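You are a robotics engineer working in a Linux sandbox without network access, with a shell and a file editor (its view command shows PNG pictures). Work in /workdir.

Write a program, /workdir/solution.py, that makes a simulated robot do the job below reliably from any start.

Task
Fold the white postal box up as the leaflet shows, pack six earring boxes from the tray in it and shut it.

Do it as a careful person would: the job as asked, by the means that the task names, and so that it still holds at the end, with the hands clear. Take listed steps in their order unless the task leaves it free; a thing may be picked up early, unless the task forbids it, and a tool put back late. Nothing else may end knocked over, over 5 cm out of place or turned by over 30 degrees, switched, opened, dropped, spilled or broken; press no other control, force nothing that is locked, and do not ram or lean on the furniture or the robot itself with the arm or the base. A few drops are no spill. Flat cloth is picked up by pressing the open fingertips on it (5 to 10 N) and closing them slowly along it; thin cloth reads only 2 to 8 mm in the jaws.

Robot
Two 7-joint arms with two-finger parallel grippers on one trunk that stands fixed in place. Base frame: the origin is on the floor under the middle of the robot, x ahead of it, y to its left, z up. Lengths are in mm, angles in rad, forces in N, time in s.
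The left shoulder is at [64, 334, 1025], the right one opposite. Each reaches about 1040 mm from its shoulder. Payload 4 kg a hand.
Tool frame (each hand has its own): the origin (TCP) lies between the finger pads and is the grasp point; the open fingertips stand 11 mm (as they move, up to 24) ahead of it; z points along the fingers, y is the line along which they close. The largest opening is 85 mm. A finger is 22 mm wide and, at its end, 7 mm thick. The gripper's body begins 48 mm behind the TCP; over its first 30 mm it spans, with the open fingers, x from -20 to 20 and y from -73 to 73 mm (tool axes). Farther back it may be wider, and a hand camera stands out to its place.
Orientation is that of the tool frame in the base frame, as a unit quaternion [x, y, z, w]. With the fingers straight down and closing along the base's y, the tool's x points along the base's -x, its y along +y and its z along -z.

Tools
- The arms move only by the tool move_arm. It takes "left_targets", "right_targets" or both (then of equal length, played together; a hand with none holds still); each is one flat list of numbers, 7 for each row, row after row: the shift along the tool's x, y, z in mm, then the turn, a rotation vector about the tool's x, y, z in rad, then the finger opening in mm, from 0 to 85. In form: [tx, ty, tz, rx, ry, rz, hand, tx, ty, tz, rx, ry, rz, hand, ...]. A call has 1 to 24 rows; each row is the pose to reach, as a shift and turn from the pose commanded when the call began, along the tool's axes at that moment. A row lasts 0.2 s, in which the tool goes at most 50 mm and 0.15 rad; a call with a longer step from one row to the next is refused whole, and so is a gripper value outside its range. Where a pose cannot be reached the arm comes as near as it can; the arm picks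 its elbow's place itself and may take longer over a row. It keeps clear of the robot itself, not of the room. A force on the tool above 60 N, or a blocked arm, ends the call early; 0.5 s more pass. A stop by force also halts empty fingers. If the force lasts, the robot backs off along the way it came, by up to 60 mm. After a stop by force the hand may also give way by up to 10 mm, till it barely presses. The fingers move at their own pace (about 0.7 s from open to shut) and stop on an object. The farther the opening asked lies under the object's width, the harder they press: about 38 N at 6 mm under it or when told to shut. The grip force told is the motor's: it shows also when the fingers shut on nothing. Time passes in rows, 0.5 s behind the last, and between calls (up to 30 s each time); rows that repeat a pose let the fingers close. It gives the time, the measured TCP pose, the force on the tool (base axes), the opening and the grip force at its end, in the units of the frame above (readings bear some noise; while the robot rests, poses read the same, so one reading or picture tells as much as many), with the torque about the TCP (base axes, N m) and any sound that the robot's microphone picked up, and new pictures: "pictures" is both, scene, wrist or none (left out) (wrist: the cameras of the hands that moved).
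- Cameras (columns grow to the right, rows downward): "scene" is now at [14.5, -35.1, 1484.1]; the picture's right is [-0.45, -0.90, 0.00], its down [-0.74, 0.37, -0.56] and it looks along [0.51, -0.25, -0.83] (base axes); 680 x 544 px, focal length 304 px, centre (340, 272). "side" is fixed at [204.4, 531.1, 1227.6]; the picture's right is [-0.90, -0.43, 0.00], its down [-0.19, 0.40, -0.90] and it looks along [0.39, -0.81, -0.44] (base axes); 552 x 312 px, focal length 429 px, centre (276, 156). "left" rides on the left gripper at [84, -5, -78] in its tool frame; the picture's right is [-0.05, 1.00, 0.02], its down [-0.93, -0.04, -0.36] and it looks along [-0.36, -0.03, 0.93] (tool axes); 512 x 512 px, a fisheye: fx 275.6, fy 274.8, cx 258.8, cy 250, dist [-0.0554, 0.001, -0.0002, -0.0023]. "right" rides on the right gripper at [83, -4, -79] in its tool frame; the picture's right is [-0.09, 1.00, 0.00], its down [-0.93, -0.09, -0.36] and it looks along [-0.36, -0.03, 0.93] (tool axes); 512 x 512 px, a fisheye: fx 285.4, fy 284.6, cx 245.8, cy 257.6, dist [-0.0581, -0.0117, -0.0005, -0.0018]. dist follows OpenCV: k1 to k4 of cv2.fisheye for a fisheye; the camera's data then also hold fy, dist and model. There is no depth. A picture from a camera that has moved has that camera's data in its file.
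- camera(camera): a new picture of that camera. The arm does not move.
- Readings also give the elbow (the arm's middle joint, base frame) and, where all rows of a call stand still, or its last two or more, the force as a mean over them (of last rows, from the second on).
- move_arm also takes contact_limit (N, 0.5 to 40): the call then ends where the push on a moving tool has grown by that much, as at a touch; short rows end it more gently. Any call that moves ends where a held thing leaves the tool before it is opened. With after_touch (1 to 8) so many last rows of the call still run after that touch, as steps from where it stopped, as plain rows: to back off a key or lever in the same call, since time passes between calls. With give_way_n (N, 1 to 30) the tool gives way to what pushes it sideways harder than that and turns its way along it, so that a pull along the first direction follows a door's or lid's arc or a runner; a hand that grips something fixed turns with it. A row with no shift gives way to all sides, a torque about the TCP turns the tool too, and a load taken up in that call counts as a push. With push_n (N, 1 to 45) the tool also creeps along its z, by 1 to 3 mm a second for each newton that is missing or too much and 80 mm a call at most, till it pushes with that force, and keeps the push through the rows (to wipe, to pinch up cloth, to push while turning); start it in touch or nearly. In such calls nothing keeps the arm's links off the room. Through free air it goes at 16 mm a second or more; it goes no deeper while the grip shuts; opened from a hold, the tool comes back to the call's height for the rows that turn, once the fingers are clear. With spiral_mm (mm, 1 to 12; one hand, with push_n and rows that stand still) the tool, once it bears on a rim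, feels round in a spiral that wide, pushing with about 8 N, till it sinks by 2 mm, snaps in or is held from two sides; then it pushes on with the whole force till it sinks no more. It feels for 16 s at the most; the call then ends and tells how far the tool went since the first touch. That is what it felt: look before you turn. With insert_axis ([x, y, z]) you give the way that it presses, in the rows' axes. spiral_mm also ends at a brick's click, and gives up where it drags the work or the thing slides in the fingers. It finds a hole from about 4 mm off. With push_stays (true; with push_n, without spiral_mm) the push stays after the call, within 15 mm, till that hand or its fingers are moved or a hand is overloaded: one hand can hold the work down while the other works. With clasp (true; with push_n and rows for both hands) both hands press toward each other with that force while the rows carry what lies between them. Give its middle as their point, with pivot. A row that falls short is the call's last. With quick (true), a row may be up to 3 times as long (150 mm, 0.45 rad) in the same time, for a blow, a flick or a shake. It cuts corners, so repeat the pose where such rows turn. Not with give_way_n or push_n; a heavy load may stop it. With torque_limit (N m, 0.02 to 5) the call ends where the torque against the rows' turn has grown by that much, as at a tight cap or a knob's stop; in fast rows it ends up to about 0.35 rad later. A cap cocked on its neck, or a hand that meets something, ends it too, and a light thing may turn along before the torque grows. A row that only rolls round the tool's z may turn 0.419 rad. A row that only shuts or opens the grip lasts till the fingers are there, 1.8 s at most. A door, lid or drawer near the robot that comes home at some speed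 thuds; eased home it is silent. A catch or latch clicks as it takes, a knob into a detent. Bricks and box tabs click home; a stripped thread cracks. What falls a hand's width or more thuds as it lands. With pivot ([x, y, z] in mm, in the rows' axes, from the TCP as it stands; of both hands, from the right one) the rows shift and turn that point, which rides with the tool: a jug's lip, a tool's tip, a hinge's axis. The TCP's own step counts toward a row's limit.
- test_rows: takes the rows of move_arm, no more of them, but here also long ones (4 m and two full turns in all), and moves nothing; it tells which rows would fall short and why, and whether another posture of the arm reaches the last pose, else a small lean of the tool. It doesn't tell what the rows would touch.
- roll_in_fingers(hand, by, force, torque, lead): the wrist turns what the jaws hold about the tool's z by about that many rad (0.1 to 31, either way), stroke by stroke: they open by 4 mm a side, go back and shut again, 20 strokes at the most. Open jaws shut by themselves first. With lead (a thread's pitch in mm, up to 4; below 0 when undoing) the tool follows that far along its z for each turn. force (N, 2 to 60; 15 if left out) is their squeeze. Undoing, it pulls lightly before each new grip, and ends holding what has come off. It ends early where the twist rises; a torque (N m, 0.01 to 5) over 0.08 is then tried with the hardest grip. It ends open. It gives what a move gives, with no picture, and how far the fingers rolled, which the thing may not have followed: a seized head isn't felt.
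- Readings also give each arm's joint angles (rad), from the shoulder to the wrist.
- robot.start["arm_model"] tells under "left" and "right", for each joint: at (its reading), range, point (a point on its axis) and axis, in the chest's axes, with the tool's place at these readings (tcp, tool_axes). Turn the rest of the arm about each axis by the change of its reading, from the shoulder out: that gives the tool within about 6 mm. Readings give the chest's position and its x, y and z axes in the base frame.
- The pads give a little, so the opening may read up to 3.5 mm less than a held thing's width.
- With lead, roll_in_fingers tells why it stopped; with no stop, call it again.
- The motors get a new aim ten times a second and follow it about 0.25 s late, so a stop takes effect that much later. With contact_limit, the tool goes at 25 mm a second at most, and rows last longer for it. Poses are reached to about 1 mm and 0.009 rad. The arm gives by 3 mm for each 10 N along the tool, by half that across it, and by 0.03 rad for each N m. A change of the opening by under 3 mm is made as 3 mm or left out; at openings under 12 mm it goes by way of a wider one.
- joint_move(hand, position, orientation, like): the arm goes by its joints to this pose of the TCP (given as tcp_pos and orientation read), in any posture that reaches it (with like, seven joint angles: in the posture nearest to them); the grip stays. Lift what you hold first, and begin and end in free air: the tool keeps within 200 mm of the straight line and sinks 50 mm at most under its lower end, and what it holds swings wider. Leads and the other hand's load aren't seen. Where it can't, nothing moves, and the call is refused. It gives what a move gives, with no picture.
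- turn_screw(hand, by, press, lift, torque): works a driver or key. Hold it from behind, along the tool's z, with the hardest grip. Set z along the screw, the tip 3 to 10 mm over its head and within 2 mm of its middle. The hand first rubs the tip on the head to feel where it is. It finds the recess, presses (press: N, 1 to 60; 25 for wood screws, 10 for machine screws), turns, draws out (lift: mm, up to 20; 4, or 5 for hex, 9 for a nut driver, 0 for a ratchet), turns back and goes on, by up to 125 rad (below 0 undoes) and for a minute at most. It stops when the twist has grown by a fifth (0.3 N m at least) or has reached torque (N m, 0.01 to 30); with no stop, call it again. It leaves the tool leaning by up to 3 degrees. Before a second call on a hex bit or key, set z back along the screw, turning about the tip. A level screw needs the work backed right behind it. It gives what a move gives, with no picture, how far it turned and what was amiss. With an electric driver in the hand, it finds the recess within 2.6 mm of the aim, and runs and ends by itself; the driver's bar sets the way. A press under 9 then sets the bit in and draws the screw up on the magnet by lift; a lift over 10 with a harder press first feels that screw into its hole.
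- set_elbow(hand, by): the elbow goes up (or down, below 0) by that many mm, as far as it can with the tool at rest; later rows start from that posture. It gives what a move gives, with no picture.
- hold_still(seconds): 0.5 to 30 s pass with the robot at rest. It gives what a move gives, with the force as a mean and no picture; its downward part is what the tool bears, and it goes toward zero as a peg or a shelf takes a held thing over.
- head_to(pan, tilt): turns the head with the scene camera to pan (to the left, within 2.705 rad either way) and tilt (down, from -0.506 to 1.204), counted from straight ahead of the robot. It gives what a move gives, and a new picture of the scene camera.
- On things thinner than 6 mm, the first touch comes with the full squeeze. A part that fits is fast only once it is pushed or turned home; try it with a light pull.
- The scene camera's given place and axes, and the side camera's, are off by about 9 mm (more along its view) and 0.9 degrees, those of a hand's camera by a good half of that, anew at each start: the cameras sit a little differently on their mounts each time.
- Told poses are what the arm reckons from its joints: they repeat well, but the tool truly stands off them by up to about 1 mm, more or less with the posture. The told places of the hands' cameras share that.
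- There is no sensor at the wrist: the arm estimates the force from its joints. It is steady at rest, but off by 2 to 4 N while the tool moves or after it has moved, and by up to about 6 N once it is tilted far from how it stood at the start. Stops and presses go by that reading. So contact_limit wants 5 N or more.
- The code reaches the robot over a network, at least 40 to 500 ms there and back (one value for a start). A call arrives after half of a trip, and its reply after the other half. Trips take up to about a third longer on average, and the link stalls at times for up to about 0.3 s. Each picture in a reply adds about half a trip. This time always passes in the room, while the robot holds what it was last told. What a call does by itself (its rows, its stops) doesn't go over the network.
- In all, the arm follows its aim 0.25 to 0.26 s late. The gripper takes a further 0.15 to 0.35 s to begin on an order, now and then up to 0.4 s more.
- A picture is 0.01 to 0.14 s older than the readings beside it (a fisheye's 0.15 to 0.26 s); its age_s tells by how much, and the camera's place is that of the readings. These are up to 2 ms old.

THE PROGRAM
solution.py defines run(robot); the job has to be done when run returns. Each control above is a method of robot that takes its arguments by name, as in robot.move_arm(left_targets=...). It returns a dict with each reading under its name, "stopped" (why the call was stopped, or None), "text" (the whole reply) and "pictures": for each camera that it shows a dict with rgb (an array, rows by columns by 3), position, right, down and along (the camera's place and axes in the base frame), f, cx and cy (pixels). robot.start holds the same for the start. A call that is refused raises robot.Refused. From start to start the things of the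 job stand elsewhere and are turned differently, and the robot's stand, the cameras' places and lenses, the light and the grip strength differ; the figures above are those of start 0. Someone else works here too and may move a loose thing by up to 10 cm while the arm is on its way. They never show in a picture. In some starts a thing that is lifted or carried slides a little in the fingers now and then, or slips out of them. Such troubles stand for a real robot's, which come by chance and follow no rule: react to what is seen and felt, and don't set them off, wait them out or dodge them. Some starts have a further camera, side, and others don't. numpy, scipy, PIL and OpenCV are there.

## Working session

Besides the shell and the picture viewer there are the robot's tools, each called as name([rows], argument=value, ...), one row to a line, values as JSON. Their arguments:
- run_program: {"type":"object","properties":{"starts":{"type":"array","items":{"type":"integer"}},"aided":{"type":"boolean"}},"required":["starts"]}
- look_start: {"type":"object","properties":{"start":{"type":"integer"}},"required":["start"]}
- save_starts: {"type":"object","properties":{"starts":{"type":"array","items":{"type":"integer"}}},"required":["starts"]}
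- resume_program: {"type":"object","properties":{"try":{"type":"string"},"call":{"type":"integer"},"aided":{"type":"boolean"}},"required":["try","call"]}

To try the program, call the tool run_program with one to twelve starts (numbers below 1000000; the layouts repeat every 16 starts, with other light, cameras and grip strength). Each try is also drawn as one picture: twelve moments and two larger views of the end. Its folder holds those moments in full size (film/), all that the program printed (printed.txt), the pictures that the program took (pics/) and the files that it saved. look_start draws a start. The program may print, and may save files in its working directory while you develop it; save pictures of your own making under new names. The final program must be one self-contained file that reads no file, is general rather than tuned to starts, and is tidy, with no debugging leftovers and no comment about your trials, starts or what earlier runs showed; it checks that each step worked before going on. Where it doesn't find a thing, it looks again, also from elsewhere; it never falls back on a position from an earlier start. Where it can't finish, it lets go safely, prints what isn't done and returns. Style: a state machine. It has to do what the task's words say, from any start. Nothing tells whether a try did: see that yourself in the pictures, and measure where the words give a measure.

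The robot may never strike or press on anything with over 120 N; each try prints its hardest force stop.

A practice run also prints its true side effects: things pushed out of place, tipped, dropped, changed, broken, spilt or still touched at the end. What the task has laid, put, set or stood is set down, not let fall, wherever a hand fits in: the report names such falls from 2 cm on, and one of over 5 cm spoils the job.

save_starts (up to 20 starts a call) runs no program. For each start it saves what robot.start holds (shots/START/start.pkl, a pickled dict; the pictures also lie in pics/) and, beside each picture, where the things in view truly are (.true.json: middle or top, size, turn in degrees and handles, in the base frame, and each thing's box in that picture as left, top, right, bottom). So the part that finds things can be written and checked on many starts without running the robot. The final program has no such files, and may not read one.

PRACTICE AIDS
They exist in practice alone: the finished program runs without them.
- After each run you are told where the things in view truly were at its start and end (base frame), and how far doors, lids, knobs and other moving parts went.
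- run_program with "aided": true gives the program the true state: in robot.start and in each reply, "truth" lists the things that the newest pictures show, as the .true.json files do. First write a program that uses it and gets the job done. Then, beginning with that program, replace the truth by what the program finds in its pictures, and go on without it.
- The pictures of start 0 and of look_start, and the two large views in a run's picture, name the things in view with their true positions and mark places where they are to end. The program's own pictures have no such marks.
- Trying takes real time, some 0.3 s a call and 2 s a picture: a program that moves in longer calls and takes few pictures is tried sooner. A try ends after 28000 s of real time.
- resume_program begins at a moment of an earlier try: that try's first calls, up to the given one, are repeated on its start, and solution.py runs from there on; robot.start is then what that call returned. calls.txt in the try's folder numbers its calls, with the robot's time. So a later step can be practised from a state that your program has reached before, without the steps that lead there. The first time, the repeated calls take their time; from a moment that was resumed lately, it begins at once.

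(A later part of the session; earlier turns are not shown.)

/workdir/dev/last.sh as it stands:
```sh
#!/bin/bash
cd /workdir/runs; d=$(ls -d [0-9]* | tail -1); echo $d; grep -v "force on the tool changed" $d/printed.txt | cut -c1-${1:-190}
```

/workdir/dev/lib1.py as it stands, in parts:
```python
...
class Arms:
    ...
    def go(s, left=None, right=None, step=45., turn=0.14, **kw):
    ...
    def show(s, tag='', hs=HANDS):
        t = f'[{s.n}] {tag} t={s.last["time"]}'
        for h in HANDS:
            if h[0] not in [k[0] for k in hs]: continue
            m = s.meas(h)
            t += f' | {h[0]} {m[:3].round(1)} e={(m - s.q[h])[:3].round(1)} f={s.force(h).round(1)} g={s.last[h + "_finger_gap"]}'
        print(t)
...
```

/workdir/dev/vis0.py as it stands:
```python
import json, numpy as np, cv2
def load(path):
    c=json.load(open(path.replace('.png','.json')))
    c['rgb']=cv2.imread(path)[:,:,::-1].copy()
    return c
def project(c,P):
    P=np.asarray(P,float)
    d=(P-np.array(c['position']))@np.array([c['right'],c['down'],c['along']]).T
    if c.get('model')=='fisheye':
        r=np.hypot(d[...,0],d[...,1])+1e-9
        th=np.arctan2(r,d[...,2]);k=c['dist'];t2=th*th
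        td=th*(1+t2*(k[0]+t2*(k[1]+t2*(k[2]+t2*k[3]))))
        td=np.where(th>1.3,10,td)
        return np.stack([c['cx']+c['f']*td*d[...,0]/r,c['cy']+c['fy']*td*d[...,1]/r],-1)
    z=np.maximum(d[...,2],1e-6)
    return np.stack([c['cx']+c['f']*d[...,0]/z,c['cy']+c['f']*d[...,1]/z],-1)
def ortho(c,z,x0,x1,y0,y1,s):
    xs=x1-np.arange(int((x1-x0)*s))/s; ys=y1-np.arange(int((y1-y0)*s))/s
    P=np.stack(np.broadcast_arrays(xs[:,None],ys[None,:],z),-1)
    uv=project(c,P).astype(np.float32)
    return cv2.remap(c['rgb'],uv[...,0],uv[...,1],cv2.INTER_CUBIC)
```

View /tmp/m.png

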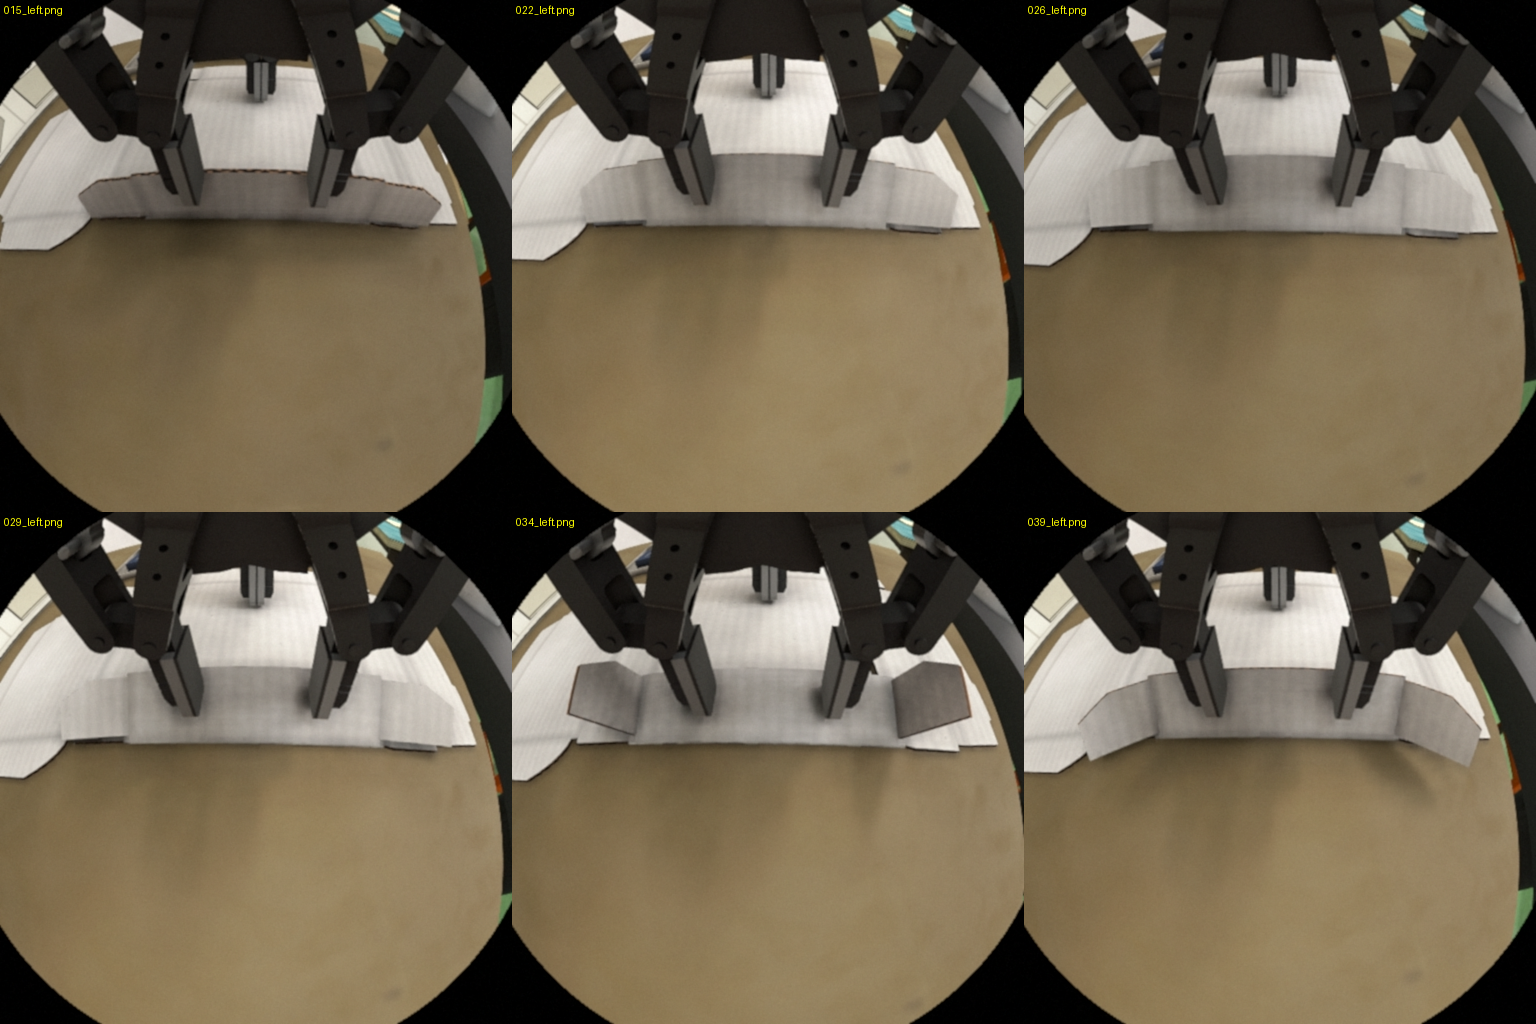

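```bash
cd /workdir/dev
cat > e3.py <<'EOF'
import pickle
def run(robot):
    A = Arms(robot)
    out = {'start': {k: v for k, v in robot.start.items() if k != 'pictures'}, 'views': []}
    def keep(tag):
        out['views'].append((tag, A.last))
    print(A.q)
    A.go(left=[420, 260, 1060, -180, 0, 0, 85], right=[400, -380, 1060, -180, 0, 0, 85], pictures='wrist'); keep('park')
    A.last = robot.head_to(pan=-0.12, tilt=0.98); keep('scene')
    T = [t for t in A.last['truth'] if t['name'] == 'white postal box'][0]
    a = math.radians(T['yaw'] + 90)
    c = np.array(T['centre'][:2]) + 57 * np.array([math.cos(a), math.sin(a)])
    z = 740
    def view(h, az, H, back=30):
        d = np.array([math.cos(math.radians(az)), math.sin(math.radians(az))])
        A.go(**{h: [*(c - back * d), z + H, az, 0, 0, 85]}, pictures='wrist'); keep(h); A.show('', h[0])
    view('left', -180, 190); view('left', -90, 120); view('left', 0, 190); view('left', 90, 120)
    A.go(left=[420, 280, 1000, 90, 0, 0, 85], right=[450, -330, 1000, -90, 0, 0, 85], pictures='wrist'); keep('park2')
    view('right', -90, 120); view('right', 0, 190); view('right', 90, 120); view('right', 180, 190)
    pickle.dump(out, open('survey.pkl', 'wb'))
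EOF
cat lib1.py e3.py > ../solution.py
```

```text
(no output)
```

run_program(starts=[0,3,4,7], aided=true)

```text
start 0: the program ran to its end; ended at 36 s after 11 calls; force stops 0; side effects: none; picture: runs/010_start0/film.png
truly, at the start (base frame, mm): white postal box middle [481.0, -141.0, 745.0], turned -109.0 degrees; earring box middle [419.0, -414.0, 756.0], turned 16.0 degrees; white postal box inside top [483.0, -142.0, 747.0], turned -109.0 degrees; earring box middle [565.0, -411.0, 756.0], turned -109.0 degrees; earring box middle [429.0, -353.0, 756.0], turned -92.0 degrees; earring box middle [496.0, -415.0, 756.0], turned -169.0 degrees; earring box middle [501.0, -353.0, 756.0], turned 38.0 degrees; earring box middle [574.0, -339.0, 756.0], turned 87.0 degrees; tray middle [501.0, -389.0, 749.0], turned -90.0 degrees; white postal box front wall middle [398.0, -113.0, 745.0], turned to -0.0 degrees (shut 90.0, open 0.0); white postal box left front ear middle [433.0, -8.0, 745.0], turned to 0.0 degrees (shut 90.0, open 0.0); white postal box left side middle [517.0, -37.0, 745.0], turned to 0.0 degrees (shut 90.0, open 0.0); white postal box wall top middle [378.0, -106.0, 745.0], turned to -0.0 degrees (shut 90.0, open 0.0); white postal box inner wall middle [357.0, -99.0, 745.0], turned to 0.0 degrees (shut 90.0, open 0.0); white postal box back wall middle [564.0, -169.0, 745.0], turned to -0.0 degrees (shut 90.0, open 0.0); white postal box left back ear middle [599.0, -65.0, 745.0], turned to 0.0 degrees (shut 90.0, open 0.0)
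truly, at the end (base frame, mm): white postal box middle [481.0, -141.0, 745.0], turned -109.0 degrees; earring box middle [419.0, -414.0, 756.0], turned 16.0 degrees; white postal box inside top [483.0, -142.0, 747.0], turned -109.0 degrees; earring box middle [565.0, -411.0, 756.0], turned -109.0 degrees; earring box middle [429.0, -353.0, 756.0], turned -92.0 degrees; earring box middle [496.0, -415.0, 756.0], turned -169.0 degrees; earring box middle [501.0, -353.0, 756.0], turned 38.0 degrees; earring box middle [574.0, -339.0, 756.0], turned 87.0 degrees; white postal box back wall middle [564.0, -169.0, 745.0], turned to -0.0 degrees (shut 90.0, open 0.0); white postal box lid middle [642.0, -196.0, 745.0], turned to -0.0 degrees (shut 90.0, open 0.0); white postal box left back ear middle [599.0, -65.0, 745.0], turned to 0.0 degrees (shut 90.0, open 0.0); white postal box right back ear middle [528.0, -273.0, 745.0], turned to 0.0 degrees (shut 90.0, open 0.0); white postal box left lid wing middle [677.0, -102.0, 745.0], turned to 0.0 degrees (shut 90.0, open 0.0); white postal box left side middle [517.0, -37.0, 745.0], turned to 0.0 degrees (shut 90.0, open 0.0); white postal box right lid wing middle [612.0, -292.0, 745.0], turned to 0.0 degrees (shut 90.0, open 0.0); grooved roller middle [392.0, 289.0, 771.0], turned -90.0 degrees
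truly, parts that move: white postal box front wall turns from 90 (shut) to 0 (open) degrees: -0 at the start, -0 to -0 on the way, -0 at the end; white postal box left front ear turns from 90 (shut) to 0 (open) degrees: 0 at the start, 0 to 0 on the way, 0 at the end; white postal box left side turns from 90 (shut) to 0 (open) degrees: 0 at the start, 0 to 0 on the way, 0 at the end; white postal box wall top turns from 90 (shut) to 0 (open) degrees: -0 at the start, -0 to -0 on the way, -0 at the end; white postal box inner wall turns from 90 (shut) to 0 (open) degrees: 0 at the start, 0 to 0 on the way, 0 at the end; white postal box back wall turns from 90 (shut) to 0 (open) degrees: -0 at the start, -0 to -0 on the way, -0 at the end; white postal box left back ear turns from 90 (shut) to 0 (open) degrees: 0 at the start, 0 to 0 on the way, 0 at the end; white postal box right side turns from 90 (shut) to 0 (open) degrees: 0 at the start, 0 to 0 on the way, 0 at the end
{'left': array([ 453.4 ,  -75.8 , 1074.99, -180.  ,   -0.  ,   -0.  ,   85.  ]), 'right': array([ 377.18, -527.9 , 1007.79, -179.89,    0.11,    0.  ,   85.  ])}
[2]  t=9.9 | l [ 563.8 -158.7  929.4] e=[-1.1  0.8 -0.6] f=[-1.6  0.3  0.2] g=85.3
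[3]  t=13.7 | l [ 535.1 -130.3  859. ] e=[ 0.2 -0.7 -1. ] f=[ 0.7 -0.8  0.9] g=85.3
[4]  t=16.7 | l [ 505.1 -159.8  930. ] e=[ 0.2 -0.3 -0. ] f=[-1.2  0.6 -0.9] g=85.3
[5]  t=20.5 | l [ 534.6 -189.5  860.5] e=[-0.3  0.1  0.5] f=[-0.5 -0.3 -2.1] g=85.3
[7]  t=26.4 | r [ 534.8 -129.6  858.9] e=[-0.1 -0.1 -1.1] f=[ 0.8 -1.6  0.3] g=85.3
[8]  t=29.4 | r [ 505.4 -160.   930.5] e=[ 0.5 -0.4  0.5] f=[ 0.8  1.3 -1.1] g=85.3
[9]  t=32.5 | r [ 535.4 -189.6  860.3] e=[ 0.5 -0.   0.3] f=[1.6 0.  0.2] g=85.3
[10]  t=35.5 | r [ 565.4 -159.2  930.5] e=[0.5 0.4 0.5] f=[ 0.5 -0.8 -0.3] g=85.3

start 3: the program ran to its end; ended at 37 s after 11 calls; force stops 0; side effects: none; picture: runs/010_start3/film.png
truly, at the start (base frame, mm): white postal box middle [513.0, 7.0, 738.0], turned 55.0 degrees; earring box middle [536.0, -227.0, 748.0], turned 33.0 degrees; white postal box inside top [512.0, 8.0, 739.0], turned 55.0 degrees; earring box middle [558.0, -303.0, 748.0], turned 161.0 degrees; earring box middle [475.0, -244.0, 748.0], turned 151.0 degrees; earring box middle [416.0, -245.0, 748.0], turned -91.0 degrees; earring box middle [418.0, -309.0, 748.0], turned 170.0 degrees; earring box middle [478.0, -329.0, 748.0], turned 105.0 degrees; white postal box left back ear middle [379.0, -34.0, 738.0], turned to 0.0 degrees (shut 90.0, open 0.0); white postal box left lid wing middle [314.0, 23.0, 738.0], turned to 0.0 degrees (shut 90.0, open 0.0); white postal box back wall middle [441.0, 57.0, 738.0], turned to -0.0 degrees (shut 90.0, open 0.0); white postal box left side middle [451.0, -84.0, 738.0], turned to 0.0 degrees (shut 90.0, open 0.0); white postal box lid middle [373.0, 104.0, 738.0], turned to -0.0 degrees (shut 90.0, open 0.0); white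 postal box lid flap middle [309.0, 148.0, 738.0], turned to 0.0 degrees (shut 90.0, open 0.0); white postal box left front ear middle [523.0, -134.0, 738.0], turned to 0.0 degrees (shut 90.0, open 0.0); white postal box right back ear middle [504.0, 147.0, 738.0], turned to 0.0 degrees (shut 90.0, open 0.0)
truly, at the end (base frame, mm): white postal box middle [513.0, 7.0, 738.0], turned 55.0 degrees; earring box middle [536.0, -227.0, 748.0], turned 33.0 degrees; white postal box inside top [512.0, 8.0, 739.0], turned 55.0 degrees; earring box middle [558.0, -303.0, 748.0], turned 161.0 degrees; earring box middle [475.0, -244.0, 748.0], turned 151.0 degrees; earring box middle [416.0, -245.0, 748.0], turned -91.0 degrees; earring box middle [418.0, -309.0, 748.0], turned 170.0 degrees; earring box middle [478.0, -329.0, 748.0], turned 105.0 degrees; white postal box back wall middle [441.0, 57.0, 738.0], turned to -0.0 degrees (shut 90.0, open 0.0); white postal box right side middle [576.0, 98.0, 738.0], turned to 0.0 degrees (shut 90.0, open 0.0); white postal box right back ear middle [504.0, 147.0, 738.0], turned to 0.0 degrees (shut 90.0, open 0.0); white postal box front wall middle [585.0, -43.0, 738.0], turned to -0.0 degrees (shut 90.0, open 0.0); white postal box left side middle [451.0, -84.0, 738.0], turned to 0.0 degrees (shut 90.0, open 0.0); white postal box left back ear middle [379.0, -34.0, 738.0], turned to 0.0 degrees (shut 90.0, open 0.0); white postal box lid middle [373.0, 104.0, 738.0], turned to -0.0 degrees (shut 90.0, open 0.0); white postal box wall top middle [603.0, -55.0, 738.0], turned to -0.0 degrees (shut 90.0, open 0.0)
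truly, parts that move: white postal box left back ear turns from 90 (shut) to 0 (open) degrees: 0 at the start, 0 to 0 on the way, 0 at the end; white postal box left lid wing turns from 90 (shut) to 0 (open) degrees: 0 at the start, 0 to 0 on the way, 0 at the end; white postal box back wall turns from 90 (shut) to 0 (open) degrees: -0 at the start, -0 to -0 on the way, -0 at the end; white postal box left side turns from 90 (shut) to 0 (open) degrees: 0 at the start, 0 to 0 on the way, 0 at the end; white postal box lid turns from 90 (shut) to 0 (open) degrees: -0 at the start, -0 to -0 on the way, -0 at the end; white postal box lid flap turns from 90 (shut) to 0 (open) degrees: 0 at the start, 0 to 0 on the way, 0 at the end; white postal box left front ear turns from 90 (shut) to 0 (open) degrees: 0 at the start, 0 to 0 on the way, 0 at the end; white postal box right back ear turns from 90 (shut) to 0 (open) degrees: 0 at the start, 0 to 0 on the way, 0 at the end
{'left': array([ 376.2 ,   -6.1 ,  961.69, -180.  ,   -0.  ,   -0.  ,   85.  ]), 'right': array([ 526.3 , -526.6 ,  982.89, -180.  ,   -0.  ,   -0.  ,   85.  ])}
[2]  t=7.3 | l [496.2  40.3 930.9] e=[-0.1  0.6  0.9] f=[ 1.8  0.8 -1.5] g=85.2
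[3]  t=11.3 | l [466.7  69.2 859.6] e=[ 0.4 -0.5 -0.4] f=[1.4 1.4 0.9] g=85.2
[4]  t=14.6 | l [436.5  39.3 930. ] e=[ 0.2 -0.4 -0. ] f=[ 1.9 -1.2 -0.3] g=85.2
[5]  t=17.9 | l [465.6   9.5 860.2] e=[-0.7 -0.2  0.2] f=[ 1.5  0.9 -1.1] g=85.2
[7]  t=25.7 | r [466.6  69.  860.3] e=[ 0.3 -0.7  0.3] f=[0.4 0.2 0.6] g=85.2
[8]  t=29.8 | r [436.5  39.9 930.1] e=[0.2 0.2 0.1] f=[-0.5  1.1  0.1] g=85.2
[9]  t=33.1 | r [466.6  10.4 859.5] e=[ 0.3  0.7 -0.5] f=[0.  2.  1.1] g=85.2
[10]  t=36.4 | r [496.3  39.9 929.8] e=[ 0.   0.3 -0.2] f=[0.6 1.2 0.9] g=85.2

start 4: the program ran to its end; ended at 36 s after 11 calls; force stops 0; side effects: none; picture: runs/010_start4/film.png
truly, at the start (base frame, mm): white postal box middle [459.0, -122.0, 732.0], turned 128.0 degrees; earring box middle [534.0, -319.0, 742.0], turned -163.0 degrees; white postal box inside top [458.0, -123.0, 733.0], turned 128.0 degrees; earring box middle [407.0, -383.0, 742.0], turned -134.0 degrees; earring box middle [482.0, -428.0, 742.0], turned 63.0 degrees; earring box middle [543.0, -392.0, 742.0], turned 170.0 degrees; earring box middle [420.0, -447.0, 742.0], turned 91.0 degrees; earring box middle [472.0, -351.0, 742.0], turned -38.0 degrees; white postal box right side middle [391.0, -36.0, 732.0], turned to 0.0 degrees (shut 90.0, open 0.0); white postal box right back ear middle [323.0, -90.0, 732.0], turned to 0.0 degrees (shut 90.0, open 0.0); white postal box right front ear middle [460.0, 19.0, 732.0], turned to 0.0 degrees (shut 90.0, open 0.0); tray middle [476.0, -389.0, 736.0], turned -71.0 degrees; white postal box back wall middle [391.0, -177.0, 732.0], turned to -0.0 degrees (shut 90.0, open 0.0); white postal box front wall middle [528.0, -68.0, 732.0], turned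 to -0.0 degrees (shut 90.0, open 0.0); white postal box right lid wing middle [262.0, -151.0, 732.0], turned to 0.0 degrees (shut 90.0, open 0.0); white postal box wall top middle [545.0, -54.0, 732.0], turned to -0.0 degrees (shut 90.0, open 0.0)
truly, at the end (base frame, mm): white postal box middle [459.0, -122.0, 732.0], turned 128.0 degrees; earring box middle [534.0, -319.0, 742.0], turned -163.0 degrees; white postal box inside top [458.0, -123.0, 733.0], turned 128.0 degrees; earring box middle [407.0, -383.0, 742.0], turned -134.0 degrees; earring box middle [482.0, -428.0, 742.0], turned 63.0 degrees; earring box middle [543.0, -392.0, 742.0], turned 170.0 degrees; earring box middle [420.0, -447.0, 742.0], turned 91.0 degrees; earring box middle [472.0, -351.0, 742.0], turned -38.0 degrees; white postal box back wall middle [391.0, -177.0, 732.0], turned to -0.0 degrees (shut 90.0, open 0.0); white postal box left side middle [528.0, -208.0, 732.0], turned to 0.0 degrees (shut 90.0, open 0.0); white postal box left back ear middle [460.0, -262.0, 732.0], turned to 0.0 degrees (shut 90.0, open 0.0); white postal box front wall middle [528.0, -68.0, 732.0], turned to -0.0 degrees (shut 90.0, open 0.0); white postal box right side middle [391.0, -36.0, 732.0], turned to 0.0 degrees (shut 90.0, open 0.0); white postal box lid middle [326.0, -228.0, 732.0], turned to -0.0 degrees (shut 90.0, open 0.0); white postal box right back ear middle [323.0, -90.0, 732.0], turned to 0.0 degrees (shut 90.0, open 0.0); white postal box wall top middle [545.0, -54.0, 732.0], turned to -0.0 degrees (shut 90.0, open 0.0)
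truly, parts that move: white postal box right side turns from 90 (shut) to 0 (open) degrees: 0 at the start, 0 to 0 on the way, 0 at the end; white postal box right back ear turns from 90 (shut) to 0 (open) degrees: 0 at the start, 0 to 0 on the way, 0 at the end; white postal box right front ear turns from 90 (shut) to 0 (open) degrees: 0 at the start, 0 to 0 on the way, 0 at the end; white postal box back wall turns from 90 (shut) to 0 (open) degrees: -0 at the start, -0 to -0 on the way, -0 at the end; white postal box front wall turns from 90 (shut) to 0 (open) degrees: -0 at the start, -0 to -0 on the way, -0 at the end; white postal box right lid wing turns from 90 (shut) to 0 (open) degrees: 0 at the start, 0 to 0 on the way, 0 at the end; white postal box wall top turns from 90 (shut) to 0 (open) degrees: -0 at the start, -0 to -0 on the way, -0 at the end; white postal box left lid wing turns from 90 (shut) to 0 (open) degrees: 0 at the start, 0 to 0 on the way, 0 at the end
{'left': array([ 373.88,  -41.3 , 1003.99, -180.  ,    0.11,   -0.  ,   85.  ]), 'right': array([ 434.6 , -567.62,  976.59, -179.89,   -0.  ,    0.11,   85.  ])}
[2]  t=8.5 | l [ 444.8 -156.6  930.6] e=[0.7 0.5 0.6] f=[-0.9  1.1 -0.4] g=85.2
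[3]  t=11.9 | l [ 414.4 -126.1  860.5] e=[0.3 1.  0.5] f=[-0.2  1.5  0.8] g=85.2
[4]  t=15.3 | l [ 384.  -156.   930.4] e=[-0.   1.1  0.4] f=[0.2 2.  0.1] g=85.2
[5]  t=19.5 | l [ 414.6 -187.1  860.5] e=[0.5 0.  0.5] f=[0.1 1.  1.1] g=85.2
[7]  t=25.7 | r [ 414.2 -127.1  860.2] e=[ 0.1 -0.   0.2] f=[ 0.1  1.5 -2.9] g=85.2
[8]  t=29.1 | r [ 385.  -157.9  930.4] e=[ 0.9 -0.8  0.4] f=[-0.3  0.3 -4.3] g=85.2
[9]  t=32.5 | r [ 413.2 -187.6  860. ] e=[-0.9 -0.5 -0. ] f=[-0.5 -0.3 -1.7] g=85.2
[10]  t=35.9 | r [ 444.3 -157.6  929.8] e=[ 0.3 -0.5 -0.2] f=[-0.3 -0.7 -2.7] g=85.2

start 7: the program ran to its end; ended at 32 s after 11 calls; force stops 0; side effects: none; picture: runs/010_start7/film.png
truly, at the start (base frame, mm): white postal box middle [608.0, -100.0, 734.0], turned 5.0 degrees; earring box middle [533.0, -395.0, 744.0], turned 91.0 degrees; white postal box inside top [607.0, -99.0, 735.0], turned 5.0 degrees; earring box middle [530.0, -317.0, 744.0], turned -156.0 degrees; earring box middle [598.0, -316.0, 744.0], turned -173.0 degrees; earring box middle [590.0, -392.0, 744.0], turned 79.0 degrees; earring box middle [684.0, -392.0, 744.0], turned 172.0 degrees; earring box middle [656.0, -300.0, 744.0], turned 166.0 degrees; white postal box left back ear middle [491.0, -23.0, 734.0], turned to 0.0 degrees (shut 90.0, open 0.0); white postal box left side middle [498.0, -110.0, 734.0], turned to 0.0 degrees (shut 90.0, open 0.0); white postal box left lid wing middle [492.0, 63.0, 734.0], turned to 0.0 degrees (shut 90.0, open 0.0); white postal box left front ear middle [506.0, -198.0, 734.0], turned to 0.0 degrees (shut 90.0, open 0.0); white postal box back wall middle [600.0, -13.0, 734.0], turned to -0.0 degrees (shut 90.0, open 0.0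); white postal box lid middle [593.0, 69.0, 734.0], turned to -0.0 degrees (shut 90.0, open 0.0); tray middle [604.0, -344.0, 738.0], turned 90.0 degrees; spray bottle trigger middle [210.0, -706.0, 978.0], turned to -0.0 degrees (shut 0.0, open 20.0)
truly, at the end (base frame, mm): white postal box middle [608.0, -100.0, 734.0], turned 5.0 degrees; earring box middle [533.0, -395.0, 744.0], turned 91.0 degrees; white postal box inside top [607.0, -99.0, 735.0], turned 5.0 degrees; earring box middle [530.0, -317.0, 744.0], turned -156.0 degrees; earring box middle [598.0, -316.0, 744.0], turned -173.0 degrees; earring box middle [590.0, -392.0, 744.0], turned 79.0 degrees; earring box middle [684.0, -392.0, 744.0], turned 172.0 degrees; earring box middle [656.0, -300.0, 744.0], turned 166.0 degrees; white postal box back wall middle [600.0, -13.0, 734.0], turned to -0.0 degrees (shut 90.0, open 0.0); white postal box right back ear middle [709.0, -4.0, 734.0], turned to 0.0 degrees (shut 90.0, open 0.0); white postal box right side middle [717.0, -91.0, 734.0], turned to 0.0 degrees (shut 90.0, open 0.0); white postal box lid middle [593.0, 69.0, 734.0], turned to -0.0 degrees (shut 90.0, open 0.0); white postal box right lid wing middle [693.0, 81.0, 734.0], turned to 0.0 degrees (shut 90.0, open 0.0); white postal box left back ear middle [491.0, -23.0, 734.0], turned to 0.0 degrees (shut 90.0, open 0.0); white postal box front wall middle [615.0, -188.0, 734.0], turned to -0.0 degrees (shut 90.0, open 0.0); white postal box left side middle [498.0, -110.0, 734.0], turned to 0.0 degrees (shut 90.0, open 0.0)
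truly, parts that move: white postal box left back ear turns from 90 (shut) to 0 (open) degrees: 0 at the start, 0 to 0 on the way, 0 at the end; white postal box left side turns from 90 (shut) to 0 (open) degrees: 0 at the start, 0 to 0 on the way, 0 at the end; white postal box left lid wing turns from 90 (shut) to 0 (open) degrees: 0 at the start, 0 to 0 on the way, 0 at the end; white postal box left front ear turns from 90 (shut) to 0 (open) degrees: 0 at the start, 0 to 0 on the way, 0 at the end; white postal box back wall turns from 90 (shut) to 0 (open) degrees: -0 at the start, -0 to -0 on the way, -0 at the end; white postal box lid turns from 90 (shut) to 0 (open) degrees: -0 at the start, -0 to -0 on the way, -0 at the end; spray bottle trigger turns from 0 (shut) to 20 (open) degrees: -0 at the start, -0 to -0 on the way, -0 at the end; white postal box lid flap turns from 90 (shut) to 0 (open) degrees: 0 at the start, 0 to 0 on the way, 0 at the end
{'left': array([ 374.22,  -39.52,  978.99, -180.  ,   -0.11,    0.11,   85.  ]), 'right': array([ 542.9 , -547.4 , 1014.89, -180.  ,   -0.  ,   -0.  ,   85.  ])}
[2]  t=6.9 | l [633.9 -44.  928.8] e=[ 0.9 -0.8 -1.2] f=[-0.6  1.5  0. ] g=85.1
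[3]  t=10.8 | l [604.  -13.4 859.7] e=[ 1.  -0.2 -0.3] f=[-0.7  1.5 -1.1] g=85.1
[4]  t=13.9 | l [573.8 -43.5 930.7] e=[ 0.8 -0.3  0.7] f=[ 0.4  0.2 -0.1] g=85.1
[5]  t=16.9 | l [603.6 -72.6 859.5] e=[ 0.5  0.6 -0.5] f=[-1.1 -0.8 -0.6] g=85.1
[7]  t=22.9 | r [602.5 -12.3 859.1] e=[-0.5  0.9 -0.9] f=[-1.1 -0.9  0.4] g=85.1
[8]  t=26.0 | r [573.2 -42.9 929.8] e=[ 0.1  0.4 -0.2] f=[-0.9  0.3 -1.2] g=85.1
[9]  t=29.1 | r [603.3 -73.7 859.4] e=[ 0.3 -0.5 -0.6] f=[-0.9 -0.1  0.2] g=85.1
[10]  t=32.3 | r [632.8 -42.9 929.6] e=[-0.2  0.3 -0.4] f=[-0.1 -0.7 -0.7] g=85.1
```

```bash
ls /workdir/runs /workdir/runs/010*; /workdir/dev/last.sh
```

```text
/workdir/runs:
002_start1
003_start1
004_start1
005_start1
006_start1
007_start1
008_start1
009_start1
010_start0
010_start3
010_start4
010_start7

/workdir/runs/010_start0:
calls.txt
film
film.png
pics
printed.txt
solution.py
survey.pkl

/workdir/runs/010_start3:
calls.txt
film
film.png
pics
printed.txt
solution.py
survey.pkl

/workdir/runs/010_start4:
calls.txt
film
film.png
pics
printed.txt
solution.py
survey.pkl

/workdir/runs/010_start7:
calls.txt
film
film.png
pics
printed.txt
solution.py
survey.pkl
010_start7
{'left': array([ 374.22,  -39.52,  978.99, -180.  ,   -0.11,    0.11,   85.  ]), 'right': array([ 542.9 , -547.4 , 1014.89, -180.  ,   -0.  ,   -0.  ,   85.  ])}
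[2]  t=6.9 | l [633.9 -44.  928.8] e=[ 0.9 -0.8 -1.2] f=[-0.6  1.5  0. ] g=85.1
[3]  t=10.8 | l [604.  -13.4 859.7] e=[ 1.  -0.2 -0.3] f=[-0.7  1.5 -1.1] g=85.1
[4]  t=13.9 | l [573.8 -43.5 930.7] e=[ 0.8 -0.3  0.7] f=[ 0.4  0.2 -0.1] g=85.1
[5]  t=16.9 | l [603.6 -72.6 859.5] e=[ 0.5  0.6 -0.5] f=[-1.1 -0.8 -0.6] g=85.1
[7]  t=22.9 | r [602.5 -12.3 859.1] e=[-0.5  0.9 -0.9] f=[-1.1 -0.9  0.4] g=85.1
[8]  t=26.0 | r [573.2 -42.9 929.8] e=[ 0.1  0.4 -0.2] f=[-0.9  0.3 -1.2] g=85.1
[9]  t=29.1 | r [603.3 -73.7 859.4] e=[ 0.3 -0.5 -0.6] f=[-0.9 -0.1  0.2] g=85.1
[10]  t=32.3 | r [632.8 -42.9 929.6] e=[-0.2  0.3 -0.4] f=[-0.1 -0.7 -0.7] g=85.1
```

```bash
cd /workdir/dev; python3 - <<'EOF'
from vis0 import *
import pickle
ims=[]
for i in range(16):
    s=pickle.load(open(f'../shots/{i}/start.pkl','rb'))
    z=[t for t in json.load(open(f'../shots/{i}/pics/000_left.true.json'))['things'] if t['name']=='white postal box'][0]['foot_top_z'][0]
    sc=0.45
    im=ortho(s['pictures']['left'],z,100,1050,-650,450,sc)
    if i in (0,3,4,7):
        d=pickle.load(open(f'../runs/010_start{i}/survey.pkl','rb'))
        im=ortho(d['views'][1][1]['pictures']['scene'],z,100,1050,-650,450,sc)
    im=im.copy()
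    for x in range(200,1050,200): cv2.line(im,(0,int((1050-x)*sc)),(im.shape[1],int((1050-x)*sc)),(255,0,0),1)
    for y in range(-600,450,200): cv2.line(im,(int((450-y)*sc),0),(int((450-y)*sc),im.shape[0]),(255,0,0) if y else (0,255,0),1)
    cv2.putText(im,str(i),(5,25),0,0.9,(255,255,0),2)
    ims.append(im)
cv2.imwrite('/tmp/m.png',np.vstack([np.hstack(ims[k:k+4]) for k in range(0,16,4)])[:,:,::-1])
EOF
```

```text
(no output)
```

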